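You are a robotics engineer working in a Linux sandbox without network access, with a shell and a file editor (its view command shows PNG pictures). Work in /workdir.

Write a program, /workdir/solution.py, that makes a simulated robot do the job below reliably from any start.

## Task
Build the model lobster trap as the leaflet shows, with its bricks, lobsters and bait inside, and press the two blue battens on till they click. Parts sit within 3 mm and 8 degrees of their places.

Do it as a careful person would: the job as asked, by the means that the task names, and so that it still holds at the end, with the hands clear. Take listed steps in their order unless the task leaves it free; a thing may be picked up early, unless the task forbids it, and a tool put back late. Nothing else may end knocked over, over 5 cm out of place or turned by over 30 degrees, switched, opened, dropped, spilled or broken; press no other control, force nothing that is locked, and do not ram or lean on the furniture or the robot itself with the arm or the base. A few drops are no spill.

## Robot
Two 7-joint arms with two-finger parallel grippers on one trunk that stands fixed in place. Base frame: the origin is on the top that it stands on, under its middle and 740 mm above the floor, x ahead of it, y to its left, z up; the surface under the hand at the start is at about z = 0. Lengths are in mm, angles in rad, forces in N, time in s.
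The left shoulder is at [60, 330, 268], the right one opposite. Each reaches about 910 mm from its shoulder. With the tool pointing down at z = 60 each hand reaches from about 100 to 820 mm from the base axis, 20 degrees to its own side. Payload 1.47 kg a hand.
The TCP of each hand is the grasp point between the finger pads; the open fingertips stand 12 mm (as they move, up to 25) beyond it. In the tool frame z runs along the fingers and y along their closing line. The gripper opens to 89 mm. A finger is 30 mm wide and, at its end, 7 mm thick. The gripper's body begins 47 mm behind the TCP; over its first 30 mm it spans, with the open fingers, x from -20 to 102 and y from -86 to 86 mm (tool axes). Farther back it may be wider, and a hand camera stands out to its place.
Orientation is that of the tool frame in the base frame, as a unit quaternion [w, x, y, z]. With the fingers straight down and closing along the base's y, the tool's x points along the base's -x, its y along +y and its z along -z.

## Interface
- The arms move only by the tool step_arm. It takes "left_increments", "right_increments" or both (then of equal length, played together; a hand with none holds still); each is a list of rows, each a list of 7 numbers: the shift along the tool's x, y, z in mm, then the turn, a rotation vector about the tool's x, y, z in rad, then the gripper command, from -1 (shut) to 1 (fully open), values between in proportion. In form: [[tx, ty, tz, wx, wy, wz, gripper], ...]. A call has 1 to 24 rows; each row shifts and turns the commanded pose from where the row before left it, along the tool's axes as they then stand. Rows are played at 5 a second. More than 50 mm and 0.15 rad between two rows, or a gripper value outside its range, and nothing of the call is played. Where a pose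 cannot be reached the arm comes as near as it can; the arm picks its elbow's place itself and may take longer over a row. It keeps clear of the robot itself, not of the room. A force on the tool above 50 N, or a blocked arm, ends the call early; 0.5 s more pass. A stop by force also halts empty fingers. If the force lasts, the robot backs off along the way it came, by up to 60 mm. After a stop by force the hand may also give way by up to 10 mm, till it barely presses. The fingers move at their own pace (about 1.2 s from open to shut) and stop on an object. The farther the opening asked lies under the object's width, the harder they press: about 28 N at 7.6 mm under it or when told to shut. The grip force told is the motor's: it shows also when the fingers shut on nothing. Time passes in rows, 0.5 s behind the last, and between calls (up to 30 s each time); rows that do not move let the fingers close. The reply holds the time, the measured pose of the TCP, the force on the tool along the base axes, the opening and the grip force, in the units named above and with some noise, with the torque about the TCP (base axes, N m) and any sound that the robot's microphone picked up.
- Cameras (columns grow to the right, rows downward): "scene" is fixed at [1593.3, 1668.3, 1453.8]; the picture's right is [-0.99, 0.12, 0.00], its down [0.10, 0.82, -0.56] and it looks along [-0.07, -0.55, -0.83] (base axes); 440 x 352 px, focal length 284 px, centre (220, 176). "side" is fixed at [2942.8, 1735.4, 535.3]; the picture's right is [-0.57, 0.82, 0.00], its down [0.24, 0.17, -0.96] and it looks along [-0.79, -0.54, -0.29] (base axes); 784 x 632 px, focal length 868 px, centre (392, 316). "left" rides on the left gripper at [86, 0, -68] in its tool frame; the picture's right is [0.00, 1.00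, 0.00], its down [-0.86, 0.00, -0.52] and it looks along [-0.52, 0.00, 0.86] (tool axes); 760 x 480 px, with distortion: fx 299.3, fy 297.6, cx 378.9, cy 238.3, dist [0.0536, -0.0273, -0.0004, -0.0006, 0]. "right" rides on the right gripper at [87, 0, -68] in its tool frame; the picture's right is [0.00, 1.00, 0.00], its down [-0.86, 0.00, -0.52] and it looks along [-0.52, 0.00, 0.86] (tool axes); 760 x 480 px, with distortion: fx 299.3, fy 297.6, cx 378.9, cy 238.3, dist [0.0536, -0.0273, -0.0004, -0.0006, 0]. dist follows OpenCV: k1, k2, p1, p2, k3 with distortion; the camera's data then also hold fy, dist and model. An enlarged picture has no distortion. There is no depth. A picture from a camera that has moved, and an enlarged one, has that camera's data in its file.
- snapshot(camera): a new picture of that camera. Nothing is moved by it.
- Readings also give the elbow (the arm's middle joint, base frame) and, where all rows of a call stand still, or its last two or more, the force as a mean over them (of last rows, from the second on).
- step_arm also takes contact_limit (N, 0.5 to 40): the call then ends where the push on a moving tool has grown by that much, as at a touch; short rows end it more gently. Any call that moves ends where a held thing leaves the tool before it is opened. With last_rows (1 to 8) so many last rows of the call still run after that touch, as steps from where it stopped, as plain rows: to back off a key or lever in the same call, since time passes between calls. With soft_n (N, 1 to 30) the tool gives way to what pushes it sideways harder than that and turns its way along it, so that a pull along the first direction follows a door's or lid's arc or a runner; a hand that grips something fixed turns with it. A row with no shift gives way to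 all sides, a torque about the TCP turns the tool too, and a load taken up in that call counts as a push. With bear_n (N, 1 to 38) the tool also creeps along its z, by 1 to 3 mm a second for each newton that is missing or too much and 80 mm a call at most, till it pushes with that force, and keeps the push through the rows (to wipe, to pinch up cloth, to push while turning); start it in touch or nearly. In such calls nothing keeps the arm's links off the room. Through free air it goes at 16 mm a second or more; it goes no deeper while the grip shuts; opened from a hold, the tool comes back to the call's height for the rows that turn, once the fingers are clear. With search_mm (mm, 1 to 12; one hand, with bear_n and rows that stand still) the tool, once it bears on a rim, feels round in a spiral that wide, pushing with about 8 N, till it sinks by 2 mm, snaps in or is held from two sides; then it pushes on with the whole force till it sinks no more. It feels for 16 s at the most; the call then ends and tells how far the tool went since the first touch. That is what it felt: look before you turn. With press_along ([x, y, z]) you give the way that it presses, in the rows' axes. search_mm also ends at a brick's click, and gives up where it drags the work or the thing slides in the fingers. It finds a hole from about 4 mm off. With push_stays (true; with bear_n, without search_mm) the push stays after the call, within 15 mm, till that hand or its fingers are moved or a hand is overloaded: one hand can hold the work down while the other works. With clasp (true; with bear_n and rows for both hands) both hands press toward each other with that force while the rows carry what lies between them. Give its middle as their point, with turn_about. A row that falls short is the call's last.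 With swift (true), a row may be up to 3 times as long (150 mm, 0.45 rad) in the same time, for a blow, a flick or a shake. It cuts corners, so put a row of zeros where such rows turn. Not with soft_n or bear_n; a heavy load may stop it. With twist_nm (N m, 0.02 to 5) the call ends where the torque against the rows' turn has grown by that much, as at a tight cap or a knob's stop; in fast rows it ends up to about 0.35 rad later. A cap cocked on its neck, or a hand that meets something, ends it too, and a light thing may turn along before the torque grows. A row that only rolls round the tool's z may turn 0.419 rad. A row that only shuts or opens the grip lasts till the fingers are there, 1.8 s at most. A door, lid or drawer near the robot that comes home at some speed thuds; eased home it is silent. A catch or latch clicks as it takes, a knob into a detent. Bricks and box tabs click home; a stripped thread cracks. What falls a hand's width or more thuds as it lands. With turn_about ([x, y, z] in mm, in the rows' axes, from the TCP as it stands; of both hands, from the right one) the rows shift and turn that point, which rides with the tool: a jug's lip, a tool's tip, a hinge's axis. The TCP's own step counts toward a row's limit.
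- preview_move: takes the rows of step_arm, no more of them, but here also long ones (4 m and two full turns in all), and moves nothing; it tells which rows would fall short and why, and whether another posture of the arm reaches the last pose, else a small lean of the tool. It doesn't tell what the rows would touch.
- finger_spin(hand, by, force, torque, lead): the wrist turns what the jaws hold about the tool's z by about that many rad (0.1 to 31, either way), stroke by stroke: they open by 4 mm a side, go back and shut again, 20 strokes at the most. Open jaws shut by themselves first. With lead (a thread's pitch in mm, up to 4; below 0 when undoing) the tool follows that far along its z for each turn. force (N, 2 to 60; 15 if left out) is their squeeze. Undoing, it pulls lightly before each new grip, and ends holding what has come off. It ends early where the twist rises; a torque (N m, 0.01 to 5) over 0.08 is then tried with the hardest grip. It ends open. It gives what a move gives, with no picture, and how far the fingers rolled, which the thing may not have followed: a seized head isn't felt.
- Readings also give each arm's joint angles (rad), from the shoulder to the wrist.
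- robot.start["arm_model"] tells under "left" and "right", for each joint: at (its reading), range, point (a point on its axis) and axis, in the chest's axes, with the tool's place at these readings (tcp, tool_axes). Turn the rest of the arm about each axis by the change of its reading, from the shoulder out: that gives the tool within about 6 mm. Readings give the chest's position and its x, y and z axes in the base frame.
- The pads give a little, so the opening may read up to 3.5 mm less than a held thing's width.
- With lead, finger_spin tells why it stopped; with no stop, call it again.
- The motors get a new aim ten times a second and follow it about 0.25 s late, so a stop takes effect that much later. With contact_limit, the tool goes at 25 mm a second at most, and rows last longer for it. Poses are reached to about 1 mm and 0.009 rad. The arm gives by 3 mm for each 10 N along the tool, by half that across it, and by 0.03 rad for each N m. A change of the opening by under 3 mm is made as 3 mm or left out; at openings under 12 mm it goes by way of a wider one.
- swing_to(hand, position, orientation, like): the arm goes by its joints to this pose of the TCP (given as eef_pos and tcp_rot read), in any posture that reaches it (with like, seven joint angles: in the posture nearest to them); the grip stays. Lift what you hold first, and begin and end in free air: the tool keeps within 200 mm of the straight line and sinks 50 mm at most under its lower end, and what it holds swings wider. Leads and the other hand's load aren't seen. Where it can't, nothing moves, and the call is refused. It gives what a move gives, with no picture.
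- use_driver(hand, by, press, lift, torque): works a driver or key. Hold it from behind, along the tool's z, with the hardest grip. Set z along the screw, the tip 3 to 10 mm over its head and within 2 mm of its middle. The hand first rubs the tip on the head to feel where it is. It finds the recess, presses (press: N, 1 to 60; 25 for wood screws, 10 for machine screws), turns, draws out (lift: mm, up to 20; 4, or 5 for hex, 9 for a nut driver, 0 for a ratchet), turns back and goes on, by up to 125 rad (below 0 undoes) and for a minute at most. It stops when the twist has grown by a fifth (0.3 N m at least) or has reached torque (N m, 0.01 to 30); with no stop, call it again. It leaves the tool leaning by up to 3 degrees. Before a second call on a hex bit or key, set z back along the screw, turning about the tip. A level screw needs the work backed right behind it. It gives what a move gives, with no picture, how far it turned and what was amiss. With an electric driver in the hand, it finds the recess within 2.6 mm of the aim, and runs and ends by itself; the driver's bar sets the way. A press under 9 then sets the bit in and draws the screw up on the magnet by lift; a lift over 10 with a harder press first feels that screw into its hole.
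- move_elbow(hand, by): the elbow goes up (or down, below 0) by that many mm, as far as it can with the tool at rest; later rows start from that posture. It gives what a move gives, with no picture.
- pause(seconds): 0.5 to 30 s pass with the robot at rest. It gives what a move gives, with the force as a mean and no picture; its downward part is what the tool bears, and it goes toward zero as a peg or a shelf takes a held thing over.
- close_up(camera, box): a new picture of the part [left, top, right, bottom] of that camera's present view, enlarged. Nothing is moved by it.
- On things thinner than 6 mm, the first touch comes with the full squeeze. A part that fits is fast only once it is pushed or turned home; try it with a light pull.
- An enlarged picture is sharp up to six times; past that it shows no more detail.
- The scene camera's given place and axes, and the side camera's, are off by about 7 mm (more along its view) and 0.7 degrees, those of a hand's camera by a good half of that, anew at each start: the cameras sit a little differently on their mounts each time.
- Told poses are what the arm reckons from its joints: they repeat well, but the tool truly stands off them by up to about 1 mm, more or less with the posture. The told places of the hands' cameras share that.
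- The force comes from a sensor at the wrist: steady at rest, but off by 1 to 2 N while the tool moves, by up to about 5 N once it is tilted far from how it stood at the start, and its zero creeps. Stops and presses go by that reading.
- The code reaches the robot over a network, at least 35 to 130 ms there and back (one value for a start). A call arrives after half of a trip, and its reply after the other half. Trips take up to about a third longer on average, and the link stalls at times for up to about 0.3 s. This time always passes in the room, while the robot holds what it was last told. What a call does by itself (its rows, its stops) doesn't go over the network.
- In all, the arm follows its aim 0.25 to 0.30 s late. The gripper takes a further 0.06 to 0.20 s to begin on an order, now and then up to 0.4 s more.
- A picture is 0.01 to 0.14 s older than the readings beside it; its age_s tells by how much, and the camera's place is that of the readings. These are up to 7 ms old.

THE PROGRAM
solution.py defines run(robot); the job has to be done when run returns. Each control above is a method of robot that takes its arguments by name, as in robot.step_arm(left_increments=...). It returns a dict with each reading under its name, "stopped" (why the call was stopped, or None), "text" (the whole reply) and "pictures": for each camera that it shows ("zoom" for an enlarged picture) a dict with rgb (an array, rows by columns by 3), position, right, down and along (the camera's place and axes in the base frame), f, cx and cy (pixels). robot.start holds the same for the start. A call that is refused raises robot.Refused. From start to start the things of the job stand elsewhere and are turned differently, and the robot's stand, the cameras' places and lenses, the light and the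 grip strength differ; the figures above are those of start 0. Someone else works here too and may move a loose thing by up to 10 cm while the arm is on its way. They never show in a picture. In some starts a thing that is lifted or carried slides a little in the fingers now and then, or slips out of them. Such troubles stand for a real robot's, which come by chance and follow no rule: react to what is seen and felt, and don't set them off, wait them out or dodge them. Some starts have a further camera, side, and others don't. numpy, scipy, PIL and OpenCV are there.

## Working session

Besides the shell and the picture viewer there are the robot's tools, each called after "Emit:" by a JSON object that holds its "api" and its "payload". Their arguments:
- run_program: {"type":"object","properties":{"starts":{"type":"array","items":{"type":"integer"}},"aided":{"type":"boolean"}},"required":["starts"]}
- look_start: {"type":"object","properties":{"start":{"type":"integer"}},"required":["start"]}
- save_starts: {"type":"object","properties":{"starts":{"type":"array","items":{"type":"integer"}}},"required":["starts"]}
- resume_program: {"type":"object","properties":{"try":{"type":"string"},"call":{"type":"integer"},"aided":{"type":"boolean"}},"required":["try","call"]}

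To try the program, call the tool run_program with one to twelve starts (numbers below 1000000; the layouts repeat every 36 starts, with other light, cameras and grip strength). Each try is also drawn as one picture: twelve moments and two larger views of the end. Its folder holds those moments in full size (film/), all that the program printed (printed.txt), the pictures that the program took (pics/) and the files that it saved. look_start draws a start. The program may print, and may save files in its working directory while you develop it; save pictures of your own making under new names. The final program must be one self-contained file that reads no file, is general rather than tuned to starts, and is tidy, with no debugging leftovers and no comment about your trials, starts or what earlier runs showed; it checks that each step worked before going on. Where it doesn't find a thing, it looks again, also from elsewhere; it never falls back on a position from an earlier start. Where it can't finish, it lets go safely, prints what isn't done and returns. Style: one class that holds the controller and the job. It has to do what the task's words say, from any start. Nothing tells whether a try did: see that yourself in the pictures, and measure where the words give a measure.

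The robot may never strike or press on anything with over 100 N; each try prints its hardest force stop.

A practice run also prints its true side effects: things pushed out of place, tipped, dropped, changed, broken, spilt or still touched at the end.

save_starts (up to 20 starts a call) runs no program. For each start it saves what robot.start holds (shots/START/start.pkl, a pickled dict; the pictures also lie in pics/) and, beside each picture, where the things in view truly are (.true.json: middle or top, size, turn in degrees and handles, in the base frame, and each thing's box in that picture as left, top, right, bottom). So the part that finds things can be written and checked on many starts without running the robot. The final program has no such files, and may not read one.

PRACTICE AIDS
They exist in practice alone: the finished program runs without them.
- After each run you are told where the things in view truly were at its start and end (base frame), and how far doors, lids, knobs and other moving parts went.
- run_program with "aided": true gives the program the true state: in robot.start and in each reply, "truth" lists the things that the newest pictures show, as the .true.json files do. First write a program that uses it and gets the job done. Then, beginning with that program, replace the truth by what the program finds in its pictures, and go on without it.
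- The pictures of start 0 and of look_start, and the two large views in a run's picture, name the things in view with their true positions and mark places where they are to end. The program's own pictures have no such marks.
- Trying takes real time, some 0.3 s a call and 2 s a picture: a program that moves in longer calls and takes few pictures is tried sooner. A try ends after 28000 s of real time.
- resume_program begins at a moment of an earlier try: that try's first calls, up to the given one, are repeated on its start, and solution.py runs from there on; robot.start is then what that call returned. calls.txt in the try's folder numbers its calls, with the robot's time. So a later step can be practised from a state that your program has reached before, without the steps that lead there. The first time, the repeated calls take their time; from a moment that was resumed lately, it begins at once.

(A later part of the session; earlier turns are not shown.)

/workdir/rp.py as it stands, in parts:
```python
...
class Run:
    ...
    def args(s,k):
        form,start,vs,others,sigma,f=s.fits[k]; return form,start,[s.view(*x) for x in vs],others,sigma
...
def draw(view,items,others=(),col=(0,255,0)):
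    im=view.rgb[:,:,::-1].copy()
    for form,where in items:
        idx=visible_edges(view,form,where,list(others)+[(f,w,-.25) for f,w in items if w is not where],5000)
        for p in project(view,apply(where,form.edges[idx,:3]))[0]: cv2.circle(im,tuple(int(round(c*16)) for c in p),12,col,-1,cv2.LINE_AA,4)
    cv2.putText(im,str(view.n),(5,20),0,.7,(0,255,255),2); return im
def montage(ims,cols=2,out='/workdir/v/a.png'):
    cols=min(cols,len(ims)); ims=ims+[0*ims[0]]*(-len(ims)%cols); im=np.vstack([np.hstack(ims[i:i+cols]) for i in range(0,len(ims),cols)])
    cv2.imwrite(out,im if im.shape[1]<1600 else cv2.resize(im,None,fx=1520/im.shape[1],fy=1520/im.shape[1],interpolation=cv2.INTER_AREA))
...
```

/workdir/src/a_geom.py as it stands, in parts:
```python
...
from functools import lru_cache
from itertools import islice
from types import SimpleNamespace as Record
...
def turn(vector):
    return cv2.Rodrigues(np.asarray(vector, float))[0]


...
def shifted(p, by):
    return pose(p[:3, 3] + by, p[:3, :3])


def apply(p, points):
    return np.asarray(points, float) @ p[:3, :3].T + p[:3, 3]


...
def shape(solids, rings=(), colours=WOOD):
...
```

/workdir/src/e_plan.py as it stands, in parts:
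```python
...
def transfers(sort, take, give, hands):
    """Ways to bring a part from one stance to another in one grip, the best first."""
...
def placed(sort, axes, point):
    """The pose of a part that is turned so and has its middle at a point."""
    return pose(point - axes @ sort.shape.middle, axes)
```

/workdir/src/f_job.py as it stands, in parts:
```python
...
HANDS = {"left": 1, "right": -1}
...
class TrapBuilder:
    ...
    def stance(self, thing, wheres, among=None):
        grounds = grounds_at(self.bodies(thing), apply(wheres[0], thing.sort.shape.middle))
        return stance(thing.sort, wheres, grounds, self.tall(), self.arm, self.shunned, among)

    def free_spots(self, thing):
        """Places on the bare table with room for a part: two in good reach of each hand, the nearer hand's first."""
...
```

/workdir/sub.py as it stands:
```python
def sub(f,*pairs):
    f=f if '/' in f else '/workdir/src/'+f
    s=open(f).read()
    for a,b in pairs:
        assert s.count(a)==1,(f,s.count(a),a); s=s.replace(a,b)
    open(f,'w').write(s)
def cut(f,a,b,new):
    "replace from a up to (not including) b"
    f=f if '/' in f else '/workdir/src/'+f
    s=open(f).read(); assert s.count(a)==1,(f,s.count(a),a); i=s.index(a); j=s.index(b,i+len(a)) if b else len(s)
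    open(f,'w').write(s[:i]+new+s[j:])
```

```bash
cd /workdir && sed -n 430,852p src/f_job.py
```

```text
    def refit(self, thing, views, shift):
        """Corrects a standing thing's place from views, and tells whether they show it there."""
        fit = fit_pose(thing.sort.shape, thing.pose, views, self.screens(middle_of(thing), thing),
                       standing_doubt(thing.sort, thing.pose, shift, False))
        if grade(fit) > SEEN:
            thing.pose = fit.pose
        return grade(fit) > SEEN

    def refind(self, thing, views):
        """The same for a thing that may have shifted or tipped in any way."""
        form, others = thing.sort.shape, self.screens(middle_of(thing), thing)
        fit = settle(thing.sort, fit_pose(form, thing.pose, views, others, free_doubt(form, thing.pose, 3)), views, others)
        thing.pose = fit.pose
        return grade(fit) > SURE

    def search(self, name):
        """Looks all over the table, from near the last trouble outward, till no part of a name is missing."""
        spots = [np.array([x, y, 0.0]) for x in (270, 560) for y in (-460, -150, 150, 460)
                 if cv2.pointPolygonTest(np.float32(self.table), (x, y), True) > -100]
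        for count in (3, 4):
            for spot in sorted(spots, key=lambda each: np.linalg.norm(each - self.focus)):
                if self.missing(name):
                    self.review(spot, count=count)
        if self.missing(name):
            raise DeadEnd(f"a {name} isn't to be found")

    # ------------------------------------------------------------ choosing how to move a part

    def stance(self, thing, wheres, among=None):
        grounds = grounds_at(self.bodies(thing), apply(wheres[0], thing.sort.shape.middle))
        return stance(thing.sort, wheres, grounds, self.tall(), self.arm, self.shunned, among)

    def free_spots(self, thing):
        """Places on the bare table with room for a part: two in good reach of each hand, the nearer hand's first."""
        rows, columns = self.bare_table.shape
        heights = relief(self.bodies(thing) + [(TRUNK, pose())], REACH.min(0) + 760, 760, CELL, 0).heights[:columns, :rows]
        room = cv2.distanceTransform(np.uint8(self.bare_table.T & (heights == 0)), cv2.DIST_L2, 5) * CELL
        places, spots = REACH.min(0) + CELL * np.argwhere(room > 0), []
        for hand in sorted(HANDS, key=lambda each: -HANDS[each] * middle_of(thing)[1]):
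            merits = np.minimum(room[room > 0], thing.sort.shape.radius + 60)
            merits -= 0.2 * np.abs(np.linalg.norm(places - self.arm[hand].points[0, :2], axis=1) - 430)
            for _ in range(2):
                spots.append(np.r_[places[np.argmax(merits)], 0])
                merits[np.linalg.norm(places - spots[-1][:2], axis=1) < 100] = -np.inf
        return spots

    def handover(self, thing, take, give):
        """Two transfers that bring a part to its goal by way of the other hand, or None."""
        pairs = []
        for giver, side in HANDS.items():
            for yaw in (0, -0.5, 0.5):
                via = self.stance(thing, [placed(thing.sort, turn(Z * yaw) @ turn(X * side * np.pi / 4), MEETING)])
                seconds = list(islice(transfers(thing.sort, via, give, [other(giver)]), 0, 150, 3))
                pairs += islice(([first, second] for first in islice(transfers(thing.sort, take, via, [giver]), 0, 200, 4)
                                 for second in seconds if hands_apart(first, second)), 1)
        return min(pairs, key=lambda pair: pair[0].cost + pair[1].cost, default=None)

    def detour(self, thing, take, give):
        """A transfer that lays a part on a free spot, turned so that it can be brought to its goal from there; or None."""
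        sort, spots = thing.sort, self.free_spots(thing)
        for spot in spots:
            options = []
            for rest in sort.rests:
                for yaw in np.arange(8) * np.pi / 4:
                    via = self.stance(thing, [placed(sort, turn(Z * yaw) @ rest[:3, :3], spot + apply(rest, sort.shape.middle) * Z)])
                    first, second = (next(transfers(sort, *ends, HANDS), None) for ends in ((take, via), (via, give)))
                    options += [(first.cost + 1.5 * second.cost, first)] if first and second else []
            if options:
                return [min(options, key=lambda option: option[0])[1]]
        for tilt in (0.6, 1.25):
            for spot in spots:
                turns = [turn(Z * yaw) @ turn(axis * tilt) @ sort.rests[0][:3, :3]
                         for axis in (X, -X, Y, -Y)[:2 if sort.shape.radius > 60 else 4] for yaw in np.arange(8) * np.pi / 4]
                wheres = [placed(sort, axes, spot + Z * (9 - ((sort.shape.corners - sort.shape.middle) @ axes[2]).min()))
                          for axes in turns]
                first = next(transfers(sort, take, self.stance(thing, wheres, take), HANDS), None)
                if first:
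                    return [first]
        return None

    def choose(self, sort, goal):
        """The next part of a sort, its transfers, and whether they end at the goal. Stray parts go first."""
        for stray in (True, False):
            things, options = [thing for thing in self.loose(sort.name) if thing.stray == stray], []
            gives = [self.stance(thing, [goal]) for thing in things]
            for thing, give in zip(things, gives):
                options += [(thing, plan) for plan in islice(transfers(sort, self.stance(thing, [thing.pose], give), give, HANDS), 1)]
            if options:
                thing, plan = min(options, key=lambda option: option[1].cost)
                return thing, [plan], True
            for thing, give in zip(things, gives):
                take = self.stance(thing, [thing.pose])
                plans = self.handover(thing, take, give) if sort.shape.radius > 60 else None
                plans = plans or self.detour(thing, take, give)
                if plans:
                    return thing, plans, len(plans) == 2
        self.focus = middle_of(self.loose(sort.name)[0])
        raise Setback(f"the fingers can't get at the {sort.name}")

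    # ------------------------------------------------------------ taking a part

    def standoff(self, thing, plan):
        """How far the hand has to be backed from a hold for its fingers to be clear of the part."""
        way = (backed(plan.tool, 1) - plan.tool)[:3, 3]
        fingers = apply(thing.pose @ plan.flip @ plan.hold, hand_points(plan.opening, plan.opening)[0])
        return max((corners_of(thing) @ way).max() + 10 - (fingers @ way).min(), 15)

    def seize(self, thing, plan, check):
        """Goes down onto the planned hold, with a last check of the part's place on the way, and shuts the fingers."""
        hand, above = plan.hand, self.standoff(thing, plan)

        def approach(distance, step=5.0):
            return self.feel_to(hand, backed(thing.pose @ plan.flip @ plan.hold, distance), step)

        if not approach(above):
            raise Setback(f"something is in the way to the {thing.sort.name}")
        check()
        if not (approach(above - 6) and approach(0, 3.5)):
            raise Setback(f"the fingers don't get round the {thing.sort.name}")
        self.set_fingers(hand, 0)
        gap = self.readings[hand + "_finger_gap"]
        if not max(plan.width - 5, 2) < gap < plan.width + 2.5:
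            self.set_fingers(hand, plan.opening)
            raise Setback(f"the fingers didn't get hold of the {thing.sort.name}")
        thing.stray = True
        self.load = Record(hand=hand, thing=thing, pose=invert(plan.hold), gap=gap, width=plan.width, seat=None, tries=0,
                           origin=self.tool(hand) @ invert(plan.hold))

    def pick(self, thing, plan, watched):
        """Takes a part up. If its goal is to be watched, the other hand goes there first."""
        hand, planned, self.focus = plan.hand, thing.pose, middle_of(thing)

        def check(shift=1.5):
            if not self.refit(thing, [self.look(hand, corners_of(thing, 25))], shift) or \
                    pose_gap(thing.sort, thing.pose, planned) > 8:
                raise Setback(f"the {thing.sort.name} isn't where it was")

        self.shunned.append(plan.tool)
        self.opening[hand] = plan.opening
        self.travel(hand, self.lifted(hand, backed(plan.tool, self.standoff(thing, plan))))
        if watched:
            self.watch(other(hand), thing.sort, plan.goal, plan.hold)
        check(3)
        self.seize(thing, plan, check)
        self.shunned.pop()
        self.rise(hand)

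    def hand_over(self, first, second):
        """Passes the carried part to the other hand."""
        load, thing, form = self.load, self.load.thing, self.load.thing.sort.shape

        def check():
            sigma = doubt(thing.pose, 1.5, 1.5, 0.01, 0.01, form.middle)
            fit = fit_pose(form, thing.pose, [self.look(second.hand, corners_of(thing, 25))], [], sigma)
            thing.pose = fit.pose if grade(fit) > SEEN else thing.pose

        self.shunned.append(second.tool)
        self.travel(first.hand, first.goal @ invert(load.pose))
        self.opening[second.hand] = second.opening
        self.travel(second.hand, backed(second.tool, 120))
        thing.pose = self.tool(first.hand) @ load.pose
        if not self.fit_load([self.look(each, corners_of(thing, 25)) for each in HANDS]):
            raise Setback(f"the {thing.sort.name} isn't to be seen in the hand")
        thing.pose, second.flip = self.tool(first.hand) @ load.pose, invert(first.goal) @ second.tool @ invert(second.hold)
        self.seize(thing, second, check)
        self.shunned.pop()
        spot = max(self.free_spots(thing), key=lambda each: each[1] * HANDS[second.hand] > 0)
        self.load.origin = pose(spot - Z * (form.corners @ second.goal[2, :3]).min(), second.goal[:3, :3])
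        self.set_fingers(first.hand, slack_opening(first.width))
        self.retreat(first.hand)

    def fetch(self, sort, seat):
        """Gets a part of a sort into a hand, held so that it can go into the seat."""
        for _ in range(4):
            self.search(sort.name)
            thing, plans, final = self.choose(sort, self.floor.pose @ seat)
            self.pick(thing, plans[0], final and len(plans) == 1)
            if len(plans) == 2:
                self.hand_over(*plans)
            if final:
                self.load.seat = invert(self.floor.pose) @ plans[-1].goal
                return
            self.set_down(plans[0].goal)
            self.review(self.focus, sort.shape.radius + 90)
        raise Setback(f"the {sort.name} doesn't come to lie so that it can be fitted")

    # ------------------------------------------------------------ setting a part down

    def faces(self, hand, point):
        """Whether a hand's camera has a point well in view."""
        x, y, z = apply(invert(self.aim[hand] @ CAMERA), point)
        return abs(x) < 0.4 * z and -0.3 * z < y < 0.22 * z and z < 600 and self.gap(hand) > 80

    def watch(self, hand, sort, goal, hold):
        """Puts a hand's camera where it tells most about a part that the other hand holds over its goal.
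        Tells whether there is such a place."""
        worker, point, tool = other(hand), apply(goal, sort.shape.middle), goal @ hold
        stack = np.array([shifted(tool, Z * z) for z in (0, 60, 130)])
        joints = np.vstack([postures(self.arm[worker], stack)[0], self.joints(worker)])
        others = self.balls(worker, joints).reshape(-1, 4)
        tools, joints, room = self.viewpoints(hand, point, (330, 390, 470, 560), (35, 50), others)
        efforts = np.abs(joints - self.joints(hand)).max(1) / 25 + np.maximum(0, 0.5 - room)
        if self.faces(hand, point) and ball_gap(self.balls(hand, self.joints(hand)[None]), others)[0] > 30:
            tools, efforts = np.concatenate([tools, self.aim[hand][None]]), np.r_[efforts, -0.15]
        if not len(tools):
            return False
        efforts += sum(np.linalg.norm((tools - failed)[:, :3, 3], axis=1) < 100 for failed in self.shunned)
        part, tool = (shifted(each, Z * (sort.entry + 8)) for each in (goal, tool))
        screens = [(hand_shape(self.gap(worker)), tool, 1.5), (CAMERA_SHAPE, tool, 3)] + self.screens(point)
        known = np.linalg.inv(held_doubt(sort, tool, invert(hold), 3, 2))
        known = known.T @ known + insight(sort.shape, part, (tool @ CAMERA)[:3, 3], screens)
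        levers = np.array([np.c_[np.eye(3), np.cross(np.eye(3), corner).T][:2] for corner in thinned(sort.shape.corners, 12)])
        doubts = [np.trace(levers @ np.linalg.inv(known + insight(sort.shape, part, eye, screens)) @ levers.transpose(0, 2, 1),
                           axis1=1, axis2=2).mean() for eye in (tools @ CAMERA)[:, :3, 3]]
        best = np.argmin(0.5 * np.log(doubts) + efforts)
        if best < len(joints):
            self.opening[hand] = OPEN
            self.travel(hand, tools[best])
        return True

    def fit_trap(self, views, shift, start):
        others = self.screens(start[:3, 3], *self.built())
        if self.load:
            others.append((self.load.thing.sort.shape, self.tool(self.load.hand) @ self.load.pose, 2))
        sigma = doubt(start, shift, min(shift, 1), shift / 200, min(shift, 1) / 300, self.assembly.middle)
        return fit_pose(self.assembly, start, views, others, sigma)

    def fit_load(self, views):
        """Measures how the part sits between the fingers, and tells whether the views show it."""
        load, tool = self.load, self.tool(self.load.hand)
        sort, screens, best = load.thing.sort, self.screens(tool[:3, 3]), None
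        for slide, aside in ((0.7, 0.9), (4, 1.2), (12, 8)):
            if best is None or slide < 10 or grade(best) < SURE:
                fit = fit_pose(sort.shape, tool @ load.pose, views, screens, held_doubt(sort, tool, load.pose, slide, aside))
                best = fit if best is None or grade(fit) > grade(best) + 0.04 else best
        if grade(best) > SEEN:
            load.pose = invert(tool) @ best.pose
        return grade(best) > SEEN

    def link_views(self, views):
        """Fits the trap in the views of both hands. Gives the move that takes the second view to agree with the first."""
        second = self.fit_trap(views[1:], 4, self.floor.pose)
        first = self.fit_trap(views[:1], 2, second.pose)
        if min(first.share, second.share) < 0.3:
            raise Setback("the trap isn't where it was")
        link = first.pose @ invert(second.pose)
        views[1].pose = link @ views[1].pose
        self.move_floor(first.pose)
        return link, first.pose

    def release(self):
        load, self.load = self.load, None
        load.thing.pose = self.tool(load.hand) @ load.pose
        self.focus = middle_of(load.thing)
        self.set_fingers(load.hand, slack_opening(load.width))
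        self.retreat(load.hand)

    def set_down(self, goal):
        """Lowers the carried part onto a place till it touches, and lets it go."""
        hand, tool = self.load.hand, goal @ invert(self.load.pose)
        self.travel(hand, self.lifted(hand, tool))
        if self.feel_to(hand, shifted(tool, Z * 14)):
            self.feel_to(hand, shifted(tool, -Z * 1.5), 2.5, 4)
        self.release()

    def insert(self):
        """Lowers the carried part into its seat, steering by both cameras, and lets it go."""
        load, self.focus = self.load, middle_of(self.floor)
        hand, thing, sort, seat = load.hand, load.thing, load.thing.sort, load.seat
        load.tries += 1
        self.travel(hand, self.lifted(hand, self.floor.pose @ seat @ invert(load.pose)))
        if not self.watch(other(hand), sort, self.floor.pose @ seat, invert(load.pose)):
            raise Setback("there is no place to watch from")
        thing.pose = self.tool(hand) @ load.pose
        views = [self.look(each, np.vstack([corners_of(thing, 15), corners_of(self.floor, 15)])) for each in (hand, other(hand))]
        link, trap = self.link_views(views)
        if not self.fit_load(views):
            raise Setback(f"the {sort.name} isn't to be seen in the hand")
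        for attempt in range(3):
            if not self.feel_to(hand, shifted(trap @ seat @ invert(load.pose), Z * (sort.entry + 8))):
                raise Setback(f"something is in the way of the {sort.name}")
            thing.pose = self.tool(hand) @ load.pose
            points = np.vstack([corners_of(thing, 30), corners_of(Record(sort=sort, pose=trap @ seat), 50)])
            views = [self.look(each, points) for each in (hand, other(hand))]
            views[1].pose = link @ views[1].pose
            fit = self.fit_trap(views, 1.5, trap)
            if fit.share < 0.3 or not self.fit_load(views):
                raise Setback(f"the {sort.name} or the trap has moved")
            trap = fit.pose
            self.move_floor(trap)
            if self.lower(trap @ seat @ invert(load.pose), attempt > 0):
                return self.release()
        self.shunned.append(self.aim[other(hand)])
        raise Setback(f"the {sort.name} doesn't go into its seat")

    def lower(self, goal, feel_round):
        """Brings the tool down to a pose and tells whether the carried part has gone home; if not, it is eased off."""
        hand, sort = self.load.hand, self.load.thing.sort
        enough = 4 if sort.name == "batten" else 2

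        def short():
            return self.tool(hand)[2, 3] - goal[2, 3]

        self.feel_to(hand, shifted(goal, Z * (sort.entry + 2.5)), 2.5)
        self.feel_to(hand, shifted(goal, -Z * 1.5), 2.5, 6)
        if feel_round and short() > enough:
            self.send(hand, np.zeros((4, 6)), bear_n=8, search_mm=3, press_along=(-goal[2, :3]).tolist())
            self.aim[hand] = self.tool(hand)
        if enough - 0.5 < short() < sort.entry - 2:
            self.feel_to(hand, shifted(goal, -Z * 14), 1.5, 12)
        if short() < enough:
            return True
        self.play(hand, glide(self.aim[hand], shifted(self.aim[hand], Z * 5), 2.5))
        return False

    def confirm(self, hand, thing, seat):
        """Checks with both cameras that a part sits in its seat."""
        sort = thing.sort
        thing.pose = self.floor.pose @ seat
        views = [self.look(each, corners_of(thing, 70)) for each in (hand, other(hand))]
        start = self.link_views(views)[1] @ seat
        fit = fit_pose(sort.shape, start, views, self.screens(middle_of(thing), thing),
                       doubt(start, 2, 2.5, 2 / sort.shape.radius, 3 / sort.shape.radius, sort.shape.middle))
        thing.pose = fit.pose
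        if grade(fit) < SEEN or not seated(sort, fit.pose, start):
            raise Setback(f"the {sort.name} doesn't sit in its seat")

    def press(self, batten):
        """Presses on a batten with the shut fingertips, ever harder, till it clicks."""
        self.focus, along = middle_of(batten), batten.pose[:3, 0] * (1, 1, 0)
        tools = np.array([pose(self.focus + Z * (5 + tip_depth(0)), DOWN, np.arctan2(along[1], along[0]) + half)
                          for half in (0, np.pi)])
        costs = {(hand, k): cost + np.linalg.norm((self.aim[hand] - tools[k]) / (1, 1, 1, 100))
                 for hand in HANDS for k, cost in enumerate(reach_costs(self.arm[hand], tools, self.tall()))}
        hand, k = min(costs, key=costs.get)
        self.set_fingers(hand, 0)
        for offset in (0, -36, 36):
            tool = shifted(tools[k], along * offset)
            self.travel(hand, self.lifted(hand, shifted(tool, Z * 16)))
            self.feel_to(hand, shifted(tool, Z * 5))
            self.feel_to(hand, shifted(tool, -Z * 14), 2, 6)
            for _ in range(12):
                if not self.clicked and np.linalg.norm(self.readings[hand + "_ft_force"]) < 41:
                    self.play(hand, [shifted(self.aim[hand], -Z * 3)] * 2)
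            self.play(hand, glide(self.aim[hand], shifted(self.tool(hand), Z * 10), 5))
            self.rise(hand)
            if self.clicked:
                return
        raise Setback("the batten doesn't click")

    # ------------------------------------------------------------ the job

    def fit_in(self, sort, seat):
        """One attempt to get a part of a sort into a seat."""
        present = [thing for thing in self.loose(sort.name)
                   if not self.load and seated(sort, thing.pose, self.floor.pose @ seat)]
        if not present:
            if not self.load:
                self.fetch(sort, seat)
            hand, present = self.load.hand, [self.load.thing]
            self.insert()
            if not (sort.name == "batten" and self.clicked):
                self.confirm(hand, present[0], seat)
        if sort.name == "batten" and not self.clicked:
            self.press(present[0])
        present[0].seat, present[0].pose = seat, self.floor.pose @ seat
        if sort.shape.colours == WOOD:
            self.assembly = joined([(each.sort.shape, invert(self.floor.pose) @ each.pose) for each in self.built()])

    def clear_hands(self, keep):
        """Brings both hands up; a carried part goes back over the place it came from, and down there unless it is kept."""
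        for hand in sorted(HANDS, key=self.carries):
            self.aim[hand] = self.tool(hand)
            self.rise(hand) if self.carries(hand) else self.retreat(hand)
        if self.load and keep:
            self.travel(self.load.hand, self.lifted(self.load.hand, self.load.origin @ invert(self.load.pose)))
        elif self.load:
            trouble = self.focus
            self.set_down(self.load.origin)
            self.review(self.focus)
            self.focus = trouble

    def recover(self):
        self.clear_hands(self.load is not None and self.load.seat is not None and self.load.tries < 3)
        if self.bare_table is not None:
            self.review(self.focus)

    def persist(self, action, *arguments):
        """Tries an action again and again, with a fresh look after each setback."""
        trouble = None
        for _ in range(ATTEMPTS):
            try:
                if trouble:
                    self.recover()
                return action(*arguments)
            except Setback as setback:
                trouble = setback
        raise DeadEnd(str(trouble))

    def stand_back(self):
        self.clear_hands(False)
        for hand in HANDS:
            self.opening[hand] = OPEN
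            self.park(hand)

    def build(self):
        tasks = [(KINDS[name], seat) for name in PARTS for seat in KINDS[name].seats]
        try:
            self.persist(self.survey)
            while tasks:
                self.clicked, self.shunned = False, []
                self.persist(self.fit_in, *tasks[0])
                del tasks[0]
        except DeadEnd as reason:
            print(f"Stopped because {reason}. Not fitted: {', '.join(sort.name for sort, _ in tasks)}.")
        try:
            self.persist(self.stand_back)
        except DeadEnd as reason:
            print(f"The hands couldn't be parked because {reason}.")


def run(robot):
    TrapBuilder(robot).build()
```

```bash
cd /workdir && cat t_plan.py t_all.py t17.py sm.sh sub.py; ls runs | tail -30; ls runs/014_start3 | grep state; nproc; free -g
```

```text
from rp import *
def show(b,name,k=0):
    sort=KINDS[name]; t0=time.process_time()
    try: thing,plans,final=b.choose(sort,b.floor.pose@sort.seats[k])
    except Setback as e: print(name,'SETBACK',e,'%.1fs'%(time.process_time()-t0)); return
    for p in plans: print(name,p.hand,round(p.cost,2),p.width,p.opening,middle_of(thing).round(),'z',p.tool[:3,2],'to',apply(p.goal,sort.shape.middle).round(),'z',(p.goal@p.hold)[:3,2],final,'%.1fs'%(time.process_time()-t0))
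    return thing,plans,final
if __name__=='__main__':
    b=Run(sys.argv[1]).state(int(sys.argv[2]))
    for t in b.things: print(t.sort.name,middle_of(t).round(),t.pose[:3,2],t.pose[:3,0],t.seat is not None)
    show(b,sys.argv[3],int(sys.argv[4]) if len(sys.argv)>4 else 0)
"t_all.py RUN.. : plan the whole job offline from the first state"
from t_plan import *
for run in sys.argv[1:]:
    b=Run(run).state(); out=[]
    for name in PARTS:
        for seat in KINDS[name].seats:
            sort=KINDS[name]
            if not b.loose(name): out.append(name+' MISSING'); continue
            for n in range(4):
                try: thing,plans,final=b.choose(sort,b.floor.pose@seat)
                except Setback as e: out.append(name+' FAIL'); final=None; break
                out.append('%s:%s'%(name[:3],'+'.join('%s%.1f'%(p.hand[0],p.cost) for p in plans))+('' if final else '>'))
                thing.pose=plans[-1].goal; thing.stray=True
                if final: thing.seat=seat; break
    print(run,*out)
"sighting margins of the small parts in the tray views"
from acc import *
for d in sorted(glob.glob('runs/%s_start*'%sys.argv[1])):
    R=Run(d[5:]); b=R.state(); dd=pickle.load(open(sorted(glob.glob(R.dir+'/state*.pkl'),key=lambda f:int(f.split('state')[-1][:-4]))[0],'rb')); out=[]
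    tray=max(b.loose('tray'),key=lambda t:middle_of(t)[1]); area=b.area_round(middle_of(tray),340)
    vs=[R.view(n) for n in range(12,18)]; vs=[v for v in vs if v.hand=='left'][:3]
    for v in vs: v.pose=twisted(v.told,b.mount[v.hand]); v.cast=dd['cast'][v.hand]
    tr={(t['name'],tuple(t['centre'])) for v in vs for t in pickle.load(open(R.dir+'/truth%d.pkl'%v.n,'rb'))}
    for name in sys.argv[2:]:
        sort=KINDS[name]; found=[]
        for rest in sort.usual:
            period=0 if sort.round and abs(rest[2,2])>.9 else 2*np.pi
            found+=[(s,apply(w,sort.shape.middle)) for s,w in sightings(sort.shape,rest,period,vs,area,9,0.6)]
        for n,c in tr:
            if n==NAMES.get(name,name):
                good=[(s,np.linalg.norm(m-c)) for s,m in found if np.linalg.norm(m-c)<7]
                out.append('%s %s'%(name[:4],'%.2f(%.0f)'%max(good) if good else 'MISS%s'%(c,)))
    print(d[5:],*out)
#!/bin/bash
# sm.sh RUNPREFIX : setbacks and oddities per start
for d in runs/$1_start*; do echo "== $d $(tail -1 $d/log.txt | cut -c1-60) done $(grep -c DONE $d/log.txt) retries $(grep -c 'lower.*True' $d/log.txt)"; grep "SETBACK\|FORCED\|Error\|hand_over\|set_down\|leant\|stopped in.*force on the tool was\|blocked\|thud" $d/log.txt | sed 's/  */ /g' | cut -c1-${2:-150} | head -${3:-12}; done
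def sub(f,*pairs):
    f=f if '/' in f else '/workdir/src/'+f
    s=open(f).read()
    for a,b in pairs:
        assert s.count(a)==1,(f,s.count(a),a); s=s.replace(a,b)
    open(f,'w').write(s)
def cut(f,a,b,new):
    "replace from a up to (not including) b"
    f=f if '/' in f else '/workdir/src/'+f
    s=open(f).read(); assert s.count(a)==1,(f,s.count(a),a); i=s.index(a); j=s.index(b,i+len(a)) if b else len(s)
    open(f,'w').write(s[:i]+new+s[j:])
003_start0
004_start3
005_start0
006_start0
007_start0
007_start4
008_start0
012_start0
012_start1
012_start10
012_start11
012_start2
012_start5
012_start6
012_start8
013_start23
013_start3
014_start0
014_start2
014_start22
014_start23
014_start3
014_start5
014_start7
014_start8
014_start9
state120.pkl
state146.pkl
state189.pkl
state213.pkl
state234.pkl
state255.pkl
state279.pkl
state302.pkl
state323.pkl
state344.pkl
state364.pkl
state385.pkl
state407.pkl
state49.pkl
state76.pkl
state98.pkl
2
               total        used        free      shared  buff/cache   available
Mem:               3           0           3           0           0           3
Swap:              0           0           0
```

```bash
cd /workdir && cat rp.py dev.py | head -120
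```

```text
"offline access to a run: R=Run('010_start0'); R.view(n); R.fits[k]; R.show(k)"
import sys,pickle,json,glob,time
exec(''.join(open('/workdir/src/'+f+'.py').read() for f in 'a_geom b_parts c_arm d_sight e_plan f_job'.split()))
np.set_printoptions(precision=2,suppress=True,linewidth=170); cv2.setNumThreads(1)
class Run:
    def __init__(s,name):
        s.dir='/workdir/runs/'+name; s.files=sorted(glob.glob(s.dir+'/pics/*_zoom.png'),key=lambda f:int(f.split('/')[-1].split('_')[0])); s.meta={}; s.fits=[]; s.poses={}
        U=pickle.Unpickler(open(s.dir+'/fits.pkl','rb'))
        try:
            while 1:
                r=U.load()
                if isinstance(r,tuple): s.fits.append(r); s.poses.update({x[0]:x[1] for x in r[2] if x[0] not in s.poses})
                else: s.meta[r.n]=r
        except (EOFError,pickle.UnpicklingError): pass
        s.files=s.files[len(s.files)-len(s.meta):]
    def view(s,n,where=None,cast=(0,0)):
        m=s.meta[n]; rgb=cv2.imread(s.files[n])[:,:,::-1].copy(); v=view_of(dict(m.picture,rgb=rgb),m.blockers); v.rgb=rgb; v.n=n; v.cast=cast
        v.hand=min(zip(HANDS,m.blockers),key=lambda b:np.linalg.norm((b[1][1]@CAMERA-v.told)[:3,3]))[0]
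        v.pose=where if where is not None else s.poses.get(n,v.told); return v
    def state(s,k=None):
        fs=sorted(glob.glob(s.dir+'/state*.pkl'),key=lambda f:int(f.split('state')[-1][:-4])); d=pickle.load(open(fs[0] if k is None else s.dir+'/state%d.pkl'%k,'rb'))
        b=TrapBuilder.__new__(TrapBuilder); b.arm,b.mount,b.aim,b.opening,b.load=d['arm'],d['mount'],d['aim'],d['opening'],None
        b.bare_table=np.unpackbits(d['bare'])[:np.prod(d['bshape'])].reshape(d['bshape'])>0
        b.table=d.get('table')
        b.focus,b.shunned,b.clicked=MEETING,[],False; b.readings=d.get('readings') or fake_readings(b)
        b.things=[Record(sort=KINDS[t[0]],pose=t[1],seat=t[2],stray=t[3:]==(True,)) for t in d['things']]; b.floor=next(t for t in b.things if t.sort.name=='floor')
        b.assembly=joined([(t.sort.shape,invert(b.floor.pose)@t.pose) for t in b.built()]); return b
    def args(s,k):
        form,start,vs,others,sigma,f=s.fits[k]; return form,start,[s.view(*x) for x in vs],others,sigma
    def show(s,*ks):
        ims=[]
        for k in ks:
            form,start,vs,others,sigma=s.args(k); ims+=[draw(v,[(form,s.fits[k][5].pose)],others) for v in vs]
        montage(ims)
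def fake_readings(b):
    r={}
    for h in HANDS:
        x,y,z,w=Rotation.from_matrix(b.aim[h][:3,:3]).as_quat()
        r.update({h+'_tcp_rot':[w,x,y,z],h+'_eef_pos':b.aim[h][:3,3],h+'_joint angles':postures(b.arm[h],b.aim[h][None])[0][0],h+'_finger_gap':b.opening[h]})
    return r
def draw(view,items,others=(),col=(0,255,0)):
    im=view.rgb[:,:,::-1].copy()
    for form,where in items:
        idx=visible_edges(view,form,where,list(others)+[(f,w,-.25) for f,w in items if w is not where],5000)
        for p in project(view,apply(where,form.edges[idx,:3]))[0]: cv2.circle(im,tuple(int(round(c*16)) for c in p),12,col,-1,cv2.LINE_AA,4)
    cv2.putText(im,str(view.n),(5,20),0,.7,(0,255,255),2); return im
def montage(ims,cols=2,out='/workdir/v/a.png'):
    cols=min(cols,len(ims)); ims=ims+[0*ims[0]]*(-len(ims)%cols); im=np.vstack([np.hstack(ims[i:i+cols]) for i in range(0,len(ims),cols)])
    cv2.imwrite(out,im if im.shape[1]<1600 else cv2.resize(im,None,fx=1520/im.shape[1],fy=1520/im.shape[1],interpolation=cv2.INTER_AREA))
if __name__=='__main__':
    R=Run(sys.argv[1])
    if sys.argv[2]=='v': montage([draw(R.view(int(n)),[]) for n in sys.argv[3:]])
    else: R.show(*map(int,sys.argv[2:]))
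import sys,pickle,json; 
exec(''.join(open('/workdir/src/'+f).read() for f in('a_geom.py','b_parts.py','c_arm.py','d_sight.py')))
np.set_printoptions(precision=2,suppress=True,linewidth=170)
def mkview(rgb,d):
    R=np.array([d['right'],d['down'],d['along']],float).T; u,_,vt=np.linalg.svd(R); R=u@vt
    if 'dist' in d:
        K=np.array([[d['f'],0,d['cx']],[0,d['fy'],d['cy']],[0,0,1]]); K2=K.copy(); K2[1,1]=d['f']
        K[:2,2]-=.5;K2[:2,2]-=.5
        rgb=cv2.undistort(rgb,K,np.array(d['dist'],float),None,K2)
    v=view_of(dict(d,rgb=rgb),[]); v.d=d; v.rgb=rgb; v.hand=d.get('hand')
    if 'gap' in d: v.blockers=[(hand_shape(round(d['gap'])),pose(*d['tool']),1.5)]
    elif 'tools' in d: v.blockers=[(hand_shape(round(d['tools'][v.hand][1])),d['tool'],1.5)]
    return v
def load(name):
    return mkview(cv2.imread(name+'.png')[:,:,::-1].copy(),pickle.load(open(name+'.pkl','rb')))
def draw(view,items,others=(),col=(0,255,0),k=1):
    im=cv2.resize(view.rgb[:,:,::-1],None,fx=k,fy=k,interpolation=cv2.INTER_CUBIC).copy()
    for form,where in items:
        idx=visible_edges(view,form,where,list(others)+[(f,w,-.25) for f,w in items if w is not where],5000)
        for p in project(view,apply(where,form.edges[idx,:3]))[0]:
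            cv2.circle(im,tuple(int(round(((c+.5)*k-.5)*16)) for c in p),10,col,-1,cv2.LINE_AA,4)
    return im
```

```bash
cd /workdir && grep "STATE\|DONE\|plan\|SETBACK" runs/014_start3/log.txt | tail -22 | cut -c1-170; python t_plan.py 014_start3 323 lath 0; python t_all.py 014_start3 014_start23
```

```text
279 647 87 1170  STATE 279 rss 573
279 647 88 1170    plan right 0.72 16 26 [197.44 134.08  60.26] z [-0.  0. -1.] to [350.21  45.49  63.  ] z [ 0.  0. -1.] True
302 691 89 1251  DONE end frame
302 691 89 1251  STATE 302 rss 573
302 691 90 1252    plan right 0.46 16 26 [229.54 102.35  52.3 ] z [ 0. -0. -1.] to [441.86 -23.79  55.  ] z [ 0.  0. -1.] True
323 726 91 1330  DONE net frame
323 726 91 1330  STATE 323 rss 573
323 726 93 1332    plan right 0.64 18 28 [ 696.91 -200.92   29.38] z [-0.  0. -1.] to [474.47  19.13 106.  ] z [ 0.  0. -1.] True
344 761 94 1400  DONE lath
344 761 94 1400  STATE 344 rss 573
344 761 95 1401    plan right 0.57 18 28 [ 662.76 -231.67   29.34] z [-0.  0. -1.] to [453.46  -9.58 106.  ] z [ 0.  0. -1.] True
364 791 97 1471  DONE lath
364 791 97 1471  STATE 364 rss 573
364 791 98 1471    plan right 1.08 18 28 [ 730.65 -170.28   29.54] z [-0.  0. -1.] to [431.37 -38.26 106.  ] z [-0.  0. -1.] True
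385 825 99 1550  DONE lath
385 825 99 1550  STATE 385 rss 573
385 825 99 1551    plan right 2.63 18 28 [ 764.75 -139.55   29.54] z [ 0.33 -0.37 -0.87] to [409.47 -67.28 106.  ] z [ 0.4  -0.3  -0.87] True
407 861 101 1619  DONE lath
407 861 101 1619  STATE 407 rss 573
    super().fit_in(sort, seat); _log('DONE', sort.name)
    plan = cv2.GaussianBlur(plan_view(views, area, np.median(points[:, 2]), form.hue), (0, 0), blur)
  File "solution.py", line 762, in plan_view
floor [442. -24.  23.] [0. 0. 1.] [-0.8   0.61  0.  ] False
leaflet [ 292. -310.  135.] [0. 0. 1.] [ 0.64  0.76 -0.  ] False
brick [520. -16.  14.] [0. 0. 1.] [-0.8   0.61  0.  ] True
batten [120. 212.  23.] [0. 0. 1.] [ 0.71  0.71 -0.  ] False
lath [ 731. -170.   30.] [ 0. -0.  1.] [-0.67  0.74  0.  ] False
lath [ 765. -140.   30.] [ 0. -0.  1.] [-0.67  0.74  0.  ] False
lobster [375. -19.  18.] [0. 0. 1.] [-0.8   0.61  0.  ] True
lath [ 663. -232.   29.] [ 0. -0.  1.] [-0.67  0.74  0.  ] False
lath [ 697. -201.   29.] [ 0. -0.  1.] [-0.67  0.74  0.  ] False
side panel [393. -88.  54.] [0. 0. 1.] [-0.8   0.61  0.  ] True
lobster [419.  39.  18.] [0. 0. 1.] [-0.8   0.61  0.  ] True
side panel [490.  40.  54.] [0. 0. 1.] [-0.8   0.61  0.  ] True
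end frame [533. -93.  63.] [0. 0. 1.] [-0.61 -0.8   0.  ] True
end frame [350.  46.  63.] [0. 0. 1.] [-0.61 -0.8   0.  ] True
net frame [442. -24.  55.] [0. 0. 1.] [-0.61 -0.8   0.  ] True
batten [155. 176.  24.] [-0.06  0.06  1.  ] [ 0.71  0.71 -0.  ] False
bead [488. -59.  19.] [0. 0. 1.] [-0.8   0.61  0.  ] True
tray [251. 201.   9.] [0. 0. 1.] [ 0.71  0.71 -0.01] False
tray [ 687. -209.    9.] [ 0. -0.  1.] [ 0.74  0.67 -0.  ] False
brick [ 455. -101.   14.] [0. 0. 1.] [-0.8   0.61  0.  ] True
lath right 0.73 18 28 [ 663. -232.   29.] z [-0.  0. -1.] to [474.  19. 106.] z [-0.  0. -1.] True 1.9s
014_start3 bea:r1.7 lob:l0.2 lob:l1.0 bri:l2.0 bri:l3.3> bri:l1.1 sid:r0.1 sid:r0.0 end:r0.4 end:r0.7 net:r0.5 lat:r0.7 lat:r1.0 lat:r2.8 lath FAIL buoy MISSING bat:r1.2 bat:r1.3
014_start23 bea:r1.3 lob:l0.3 lob:l1.0 bri:l1.2 bri:l1.9 sid:r0.2 sid:r0.0 end:l0.2 end:r0.6 net:l0.5 lat:r0.7 lat:r0.6 lat:r0.9 lat:r2.2 buo:r1.3 bat:r1.3 bat:r1.2
```

View /workdir/shots/3/pics/000_scene.png

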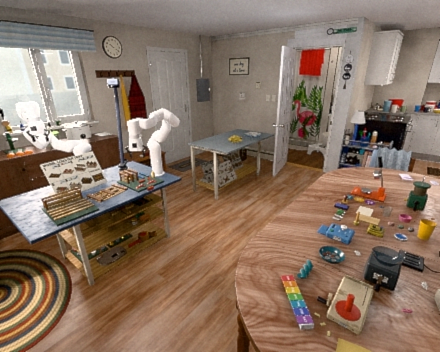

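```bash
cd /workdir && python - <<'E'
from sub import *
cut('f_job.py','''        sort, spots = thing.sort, self.free_spots(thing)
        for spot in spots:
            options = []''','''        for tilt in (0.6, 1.25):''','''        sort, spots = thing.sort, self.free_spots(thing)
        for drop, spot in product((0, 8), spots):
            options = []
            for rest, yaw in product(sort.rests, np.arange(8) * np.pi / 4):
                where = placed(sort, turn(Z * yaw) @ rest[:3, :3], spot + apply(rest, sort.shape.middle) * Z)
                first = next(transfers(sort, take, self.stance(thing, [shifted(where, Z * drop)], take), HANDS), None)
                second = first and next(transfers(sort, self.stance(thing, [where], give), give, HANDS), None)
                options += [(first.cost + 1.5 * second.cost, first)] if second else []
            if options:
                return [min(options, key=lambda option: option[0])[1]]
''')
sub('a_geom.py',('import islice','import islice, product'))
E
time python t_all.py 014_start3 014_start9 014_start7 014_start22
```

```text
014_start3 bea:r1.7 lob:l0.2 lob:l1.0 bri:l2.0 bri:l3.3> bri:l1.1 sid:r0.1 sid:r0.0 end:r0.4 end:r0.7 net:r0.5 lat:r0.7 lat:r1.0 lat:r2.8 lat:l3.0> lat:l0.8 buoy MISSING bat:r1.2 bat:r1.3
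014_start9 bea:l0.2 lob:l0.2 lob:l0.2 bri:l1.2 bri:l1.5 side panel MISSING side panel MISSING end:l0.3 end:l0.1 net:l0.1 lat:l0.7 lat:l2.0 lath MISSING lath MISSING buo:l0.3 bat:l0.7 bat:l0.5
014_start7 bea:l0.2 lob:l0.2 lob:l0.2 bri:l1.7 bri:l3.2> bri:l1.0 sid:r0.2 sid:r0.2 end:l0.3 end:l0.1 net:l0.1 lat:r0.8 lat:r0.8 lat:r0.7 lat:r0.7 buo:l0.3 bat:l0.7 bat:l0.5
014_start22 bea:l0.2 lob:l0.2 lob:l0.2 bri:l1.6 bri:l2.8 sid:r0.2 sid:r0.2 end:l0.3 end:l0.1 net:l0.1 lat:r0.7 lat:r0.7 lat:r0.7 lat:r0.7 buo:l0.3 bat:l0.5 bat:l0.6
real	1m18.813s
user	1m18.675s
sys	0m0.292s
```

```bash
cd /workdir && grep -v "^[0-9 ]*>" runs/014_start9/log.txt | head -48 | cut -c1-230
```

```text
0 0 1 0  survey
2 6 1 8   swing left [405.92 335.88 398.43]
3 13 1 18   swing right [ 405.92 -335.88  398.43]
12 34 1 53   park left
21 52 1 81   park right
22 56 4 92   locate #0 floor [0, 1, 2, 3, 4, 5, 6, 7] 0.57/0.91[507.  70.  23.]
22 56 5 93   mount [-0.22 -0.41 -9.2   3.06 -0.77  0.7 ] [-2.28 -3.82  3.02 -1.47 -4.73 -2.31] [505.98  67.46  23.  ] [-0.04  0.03] [-0.05  0.01]
22 56 8 97   locate #1 leaflet [0, 1, 2, 3, 4, 5, 6, 7] 0.77/0.55[202.   0. 135.]
22 56 11 102   locate #2 tray [0, 1, 2, 3, 4, 5, 6, 7] 0.69/0.54[506. 376.   9.] 0.37/0.82[ 553. -234.    9.]
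22 56 13 104   locate #3 tray [0, 1, 2, 3, 4, 5, 6, 7] 0.37/0.82[ 553. -234.    9.]
22 56 13 104   inspect [505.98  67.46  23.  ] 160 2 
27 79 13 133   inspect [505.98  67.46  23.  ] 160 2 
27 79 13 133    park left False
34 96 15 161   mount [  0.61  -1.25 -12.35   1.8   -2.29   1.82] [-1.4  -2.57  4.96  0.65 -6.48 -3.13] [505.56  66.31  23.  ] [-0.04  0.03] [-0.05  0.01]
34 96 15 161   inspect [505.53 375.56   8.79] 230
40 110 16 180   locate #4 bead [12, 13, 14] 0.83/0.89[531. 434.  32.] 0.16/0.17[573.  88.  32.]
40 110 18 187   locate #5 lobster [12, 13, 14] 0.81/0.99[617. 422.  21.] 0.80/0.98[627. 313.  21.]
40 110 20 193   locate #6 brick [12, 13, 14] 0.93/0.93[547. 370.  27.] 0.69/0.76[513. 214.   9.] 0.43/0.86[629. 301.  12.]
40 110 22 197   locate #7 side panel [12, 13, 14] 0.24/0.89[732. 431.  52.]
40 110 22 200   locate #8 end frame [12, 13, 14] 0.81/0.86[422. 359.  60.] 0.72/0.82[431. 269.  60.] 0.46/0.82[427. 314.  61.]
40 110 23 203   locate #9 net frame [12, 13, 14] 0.73/0.82[422. 359.  52.] 0.69/0.72[431. 270.  53.]
40 110 25 208   locate #10 lath [12, 13, 14] 0.37/0.93[737. 298.  30.] 0.34/0.93[737. 470.  30.] 0.21/0.70[727. 258.  30.]
40 110 27 214   locate #11 buoy [12, 13, 14] 0.77/0.86[541. 490.  51.]
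40 110 29 219   locate #12 batten [12, 13, 14] 0.81/0.82[412. 469.  23.] 0.72/0.64[417. 419.  23.]
40 110 31 222   locate #13 side panel [12, 13, 14] 0.24/0.89[732. 431.  52.]
40 110 32 226   locate #14 lath [12, 13, 14] 0.37/0.93[737. 298.  30.] 0.34/0.93[737. 470.  30.] 0.21/0.70[727. 258.  30.]
40 110 34 230   locate #15 side panel [12, 13, 14] 0.19/0.89[731. 431.  52.]
40 110 36 234   locate #16 lath [12, 13, 14] 0.39/0.93[737. 508.  30.] 0.23/0.55[719. 224.  30.]
40 110 37 238   locate #17 side panel [12, 13, 14] 0.19/0.82[730. 345.  52.] 0.22/0.62[729. 504.  52.]
40 110 39 242   locate #18 lath [12, 13, 14] 0.23/0.91[592.  69.  30.] 0.23/0.55[719. 224.  30.]
40 110 41 247   locate #19 tray [12, 13, 14] 0.76/0.77[506. 376.   9.]
40 110 41 249   locate  tray [12, 13, 14] 
40 110 44 255   locate #20 tray [0, 1, 2, 3, 4, 5, 6, 7] 0.49/0.83[ 553. -235.    9.]
40 110 44 255  STATE 40 rss 299
40 110 44 255  fit_in bead [-57.5   0.    5. ]
40 110 44 255   fetch bead [-57.5   0.    5. ]
40 110 44 255    search bead
40 110 45 257    plan left 0.2 24 34 [531.23 434.02  31.82] z [-0.  0. -1.] to [504.9    8.81  19.  ] z [ 0.  0. -1.] True
40 110 45 257    pick   True
41 144 45 286     watch right bead [504.9    8.81   5.  ] [-0.    0.   26.92]
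43 146 45 291     #21 bead [15] sh 0.85 ti 0.88 n 76 d [-0.23 -0.02  0.02] deg [-0. -0. -0.]
45 150 45 296     #22 bead [16] sh 0.92 ti 0.93 n 80 d [ 0.1  -0.25  0.  ] deg [ 0. -0.  0.]
49 159 45 312   insert
53 165 45 328    #23 floor [18] sh 0.83 ti 0.82 n 1286 d [-0.07 -0.01 -0.21] deg [ 0.08 -0.02 -0.06]
53 165 45 328    #24 floor [17] sh 0.85 ti 0.82 n 1367 d [-0.38 -0.15  0.18] deg [-0.05 -0.05  0.04]
53 165 45 328    #25 bead [17, 18] sh 0.80 ti 0.71 n 70 d [-0.08 -0.02 -0.6 ] deg [ 0.01  0.03 -0.  ]
53 165 45 328    #26 bead [17, 18] sh 0.92 ti 0.72 n 70 d [-0.1  -0.7  -1.36] deg [ 0.79  0.02 -0.  ]
56 170 46 340    #27 floor [19, 20] sh 0.83 ti 0.76 n 1428 d [-0.11  0.24 -0.28] deg [-0.01  0.03 -0.02]
```

```bash
cd /workdir && cat t18.py; cat acc.py | head -20; grep -h "locate.* tray" runs/014_start*/log.txt | cut -c1-170 | sed 's/.*tray//' | head -50
```

```text
from t_plan import *
b=Run('014_start3').state(); sort=KINDS['lath']
for name in PARTS[:6]:
    for t,seat in zip(b.loose(name),KINDS[name].seats): t.pose=b.floor.pose@seat; t.seat=seat
thing=max(b.loose('lath'),key=lambda t:t.pose[0,3])
take=b.stance(thing,[thing.pose])
for seat in sort.seats:
  give=b.stance(thing,[b.floor.pose@seat])
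  for h in HANDS:
    for g,(c,w) in take.costs[h].items():
        if np.isfinite(c).any(): print(h,g,np.isfinite(c).sum(),c.min().round(1),g in give.costs[h] and np.isfinite(give.costs[h][g][0]).sum(),g in give.costs[h] and np.isfinite(c+give.costs[h][g][0]).sum(),end=' | ')
  print()
print(holds_of('lath')[6].places[np.isfinite(take.costs['left'][6][0])] if 6 in take.costs['left'] else 0)
R=Run('014_start2'); b=R.state(); d=pickle.load(open(R.dir+'/state46.pkl','rb')); vs=[R.view(n) for n in (15,16,17)]
for v in vs: v.pose=twisted(v.told,b.mount[v.hand]); v.cast=d['cast'][v.hand]
sort=KINDS['side panel']; area=b.area_round(np.array([520,-352,0]),340)
for s,w in sightings(sort.shape,sort.usual[0],np.pi,vs,area,12,0.6)[:14]: print(round(s,2),w[:3,3].round(),w[:2,0])
montage([draw(v,[(sort.shape,pose((384,-352,18),yaw=np.pi/2))]) for v in vs])
"acc.py RUNPREFIX : true slide of carried parts in the tool frame, and errors of the last in-hand fit relative to the trap"
from rp import *
import re,collections
NAMES={'bead':'bait bead','lobster':'toy lobster','brick':'ballast brick','lath':'top lath','buoy':'model buoy'}
def true_mid(R,ns,name,near):
    best=None
    for n in ns:
        try: tr=pickle.load(open(R.dir+'/truth%d.pkl'%n,'rb'))
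        except FileNotFoundError: continue
        for t in tr:
            if t['name']==NAMES.get(name,name) and 'centre' in t:
                m=np.array(t['centre'],float)
                if best is None or np.linalg.norm(m-near)<np.linalg.norm(best-near): best=m
    return best if best is not None and np.linalg.norm(best-near)<20 else None
if __name__=='__main__':
  out=collections.defaultdict(list)
  for d in sorted(glob.glob('runs/%s_start*'%sys.argv[1])):
    R=Run(d[5:]); L=open(d+'/log.txt').read().split('\n'); first=None
    for i,l in enumerate(L):
        m=re.search(r' plan (\w+) \S+ (\d+)',l)
 [0, 1, 2, 3, 4, 5, 6, 7] 0.71/0.51[521. 364.   9.] 0.44/0.87[ 556. -231.    9.]
 [0, 1, 2, 3, 4, 5, 6, 7] 0.44/0.87[ 556. -231.    9.]
 [12, 13, 14] 0.77/0.60[521. 364.   9.]
 [15, 16, 17] 0.64/0.83[ 523. -232.    9.]
 [0, 1, 2, 3, 4, 5, 6, 7] 0.78/0.64[521. 262.   9.] 0.51/0.86[ 559. -353.    9.]
 [12, 13, 14] 0.84/0.86[521. 262.   9.]
 [15, 16, 17] 0.52/0.97[ 556. -383.    9.]
 [0, 1, 2, 3, 4, 5, 6, 7] 0.73/0.53[504. 372.   9.] 0.45/0.90[ 558. -249.    9.]
 [0, 1, 2, 3, 4, 5, 6, 7] 0.45/0.90[ 558. -249.    9.]
 [12, 13, 14] 0.77/0.74[503. 373.   9.]
 [15, 16, 17] 0.91/0.82[ 523. -251.    9.]
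 [0, 1, 2, 3, 4, 5, 6, 7] 0.73/0.48[251. 201.   9.] 0.71/0.41[ 670. -202.    9.]
 [12, 13, 14] 0.94/0.85[252. 202.   9.]
 [15, 16, 17] 0.74/0.94[ 670. -202.    9.]
 [0, 1, 2, 3, 4, 5, 6, 7] 0.76/0.56[ 687. -208.    9.] 0.77/0.48[251. 202.   9.]
 [12, 13, 14] 0.79/0.92[ 687. -209.    9.]
 [15, 16, 17] 0.85/0.81[251. 201.   9.]
 [0, 1, 2, 3, 4, 5, 6, 7] 0.71/0.57[521. 314.   9.] 0.44/0.97[ 566. -272.    9.]
 [0, 1, 2, 3, 4, 5, 6, 7] 0.44/0.97[ 566. -272.    9.]
 [12, 13, 14] 0.85/0.84[520. 314.   9.]
 [15, 16, 17] 0.81/0.80[ 529. -271.    9.]
 [0, 1, 2, 3, 4, 5, 6, 7] 0.77/0.64[512. 365.   9.] 0.43/0.88[ 558. -244.    9.]
 [0, 1, 2, 3, 4, 5, 6, 7] 0.43/0.88[ 558. -244.    9.]
 [12, 13, 14] 0.87/0.74[512. 365.   9.]
 [15, 16, 17] 0.72/0.84[ 525. -245.    9.]
 [0, 1, 2, 3, 4, 5, 6, 7] 0.73/0.54[519. 165.   9.] 0.44/0.96[ 559. -427.    9.]
 [0, 1, 2, 3, 4, 5, 6, 7] 0.44/0.96[ 559. -427.    9.]
 [12, 13, 14] 0.88/0.92[519. 165.   9.]
 [15, 16, 17] 0.79/0.82[ 523. -426.    9.]
 [0, 1, 2, 3, 4, 5, 6, 7] 0.69/0.54[506. 376.   9.] 0.37/0.82[ 553. -234.    9.]
 [0, 1, 2, 3, 4, 5, 6, 7] 0.37/0.82[ 553. -234.    9.]
 [12, 13, 14] 0.76/0.77[506. 376.   9.]
 [12, 13, 14] 
 [0, 1, 2, 3, 4, 5, 6, 7] 0.49/0.83[ 553. -235.    9.]
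```

```bash
cd /workdir && grep "locate.* tray" runs/014_start9/log.txt | cut -c1-80; python - <<'E'
from rp import *
R=Run('014_start9')
form,start,vs,others,sigma=R.args(3)
montage([draw(v,[(form,R.fits[3][5].pose)],others) for v in vs[4:]])
E
```

```text
22 56 11 102   locate #2 tray [0, 1, 2, 3, 4, 5, 6, 7] 0.69/0.54[506. 376.   9.]
22 56 13 104   locate #3 tray [0, 1, 2, 3, 4, 5, 6, 7] 0.37/0.82[ 553. -234.    
40 110 41 247   locate #19 tray [12, 13, 14] 0.76/0.77[506. 376.   9.]
40 110 41 249   locate  tray [12, 13, 14] 
40 110 44 255   locate #20 tray [0, 1, 2, 3, 4, 5, 6, 7] 0.49/0.83[ 553. -235.  
```

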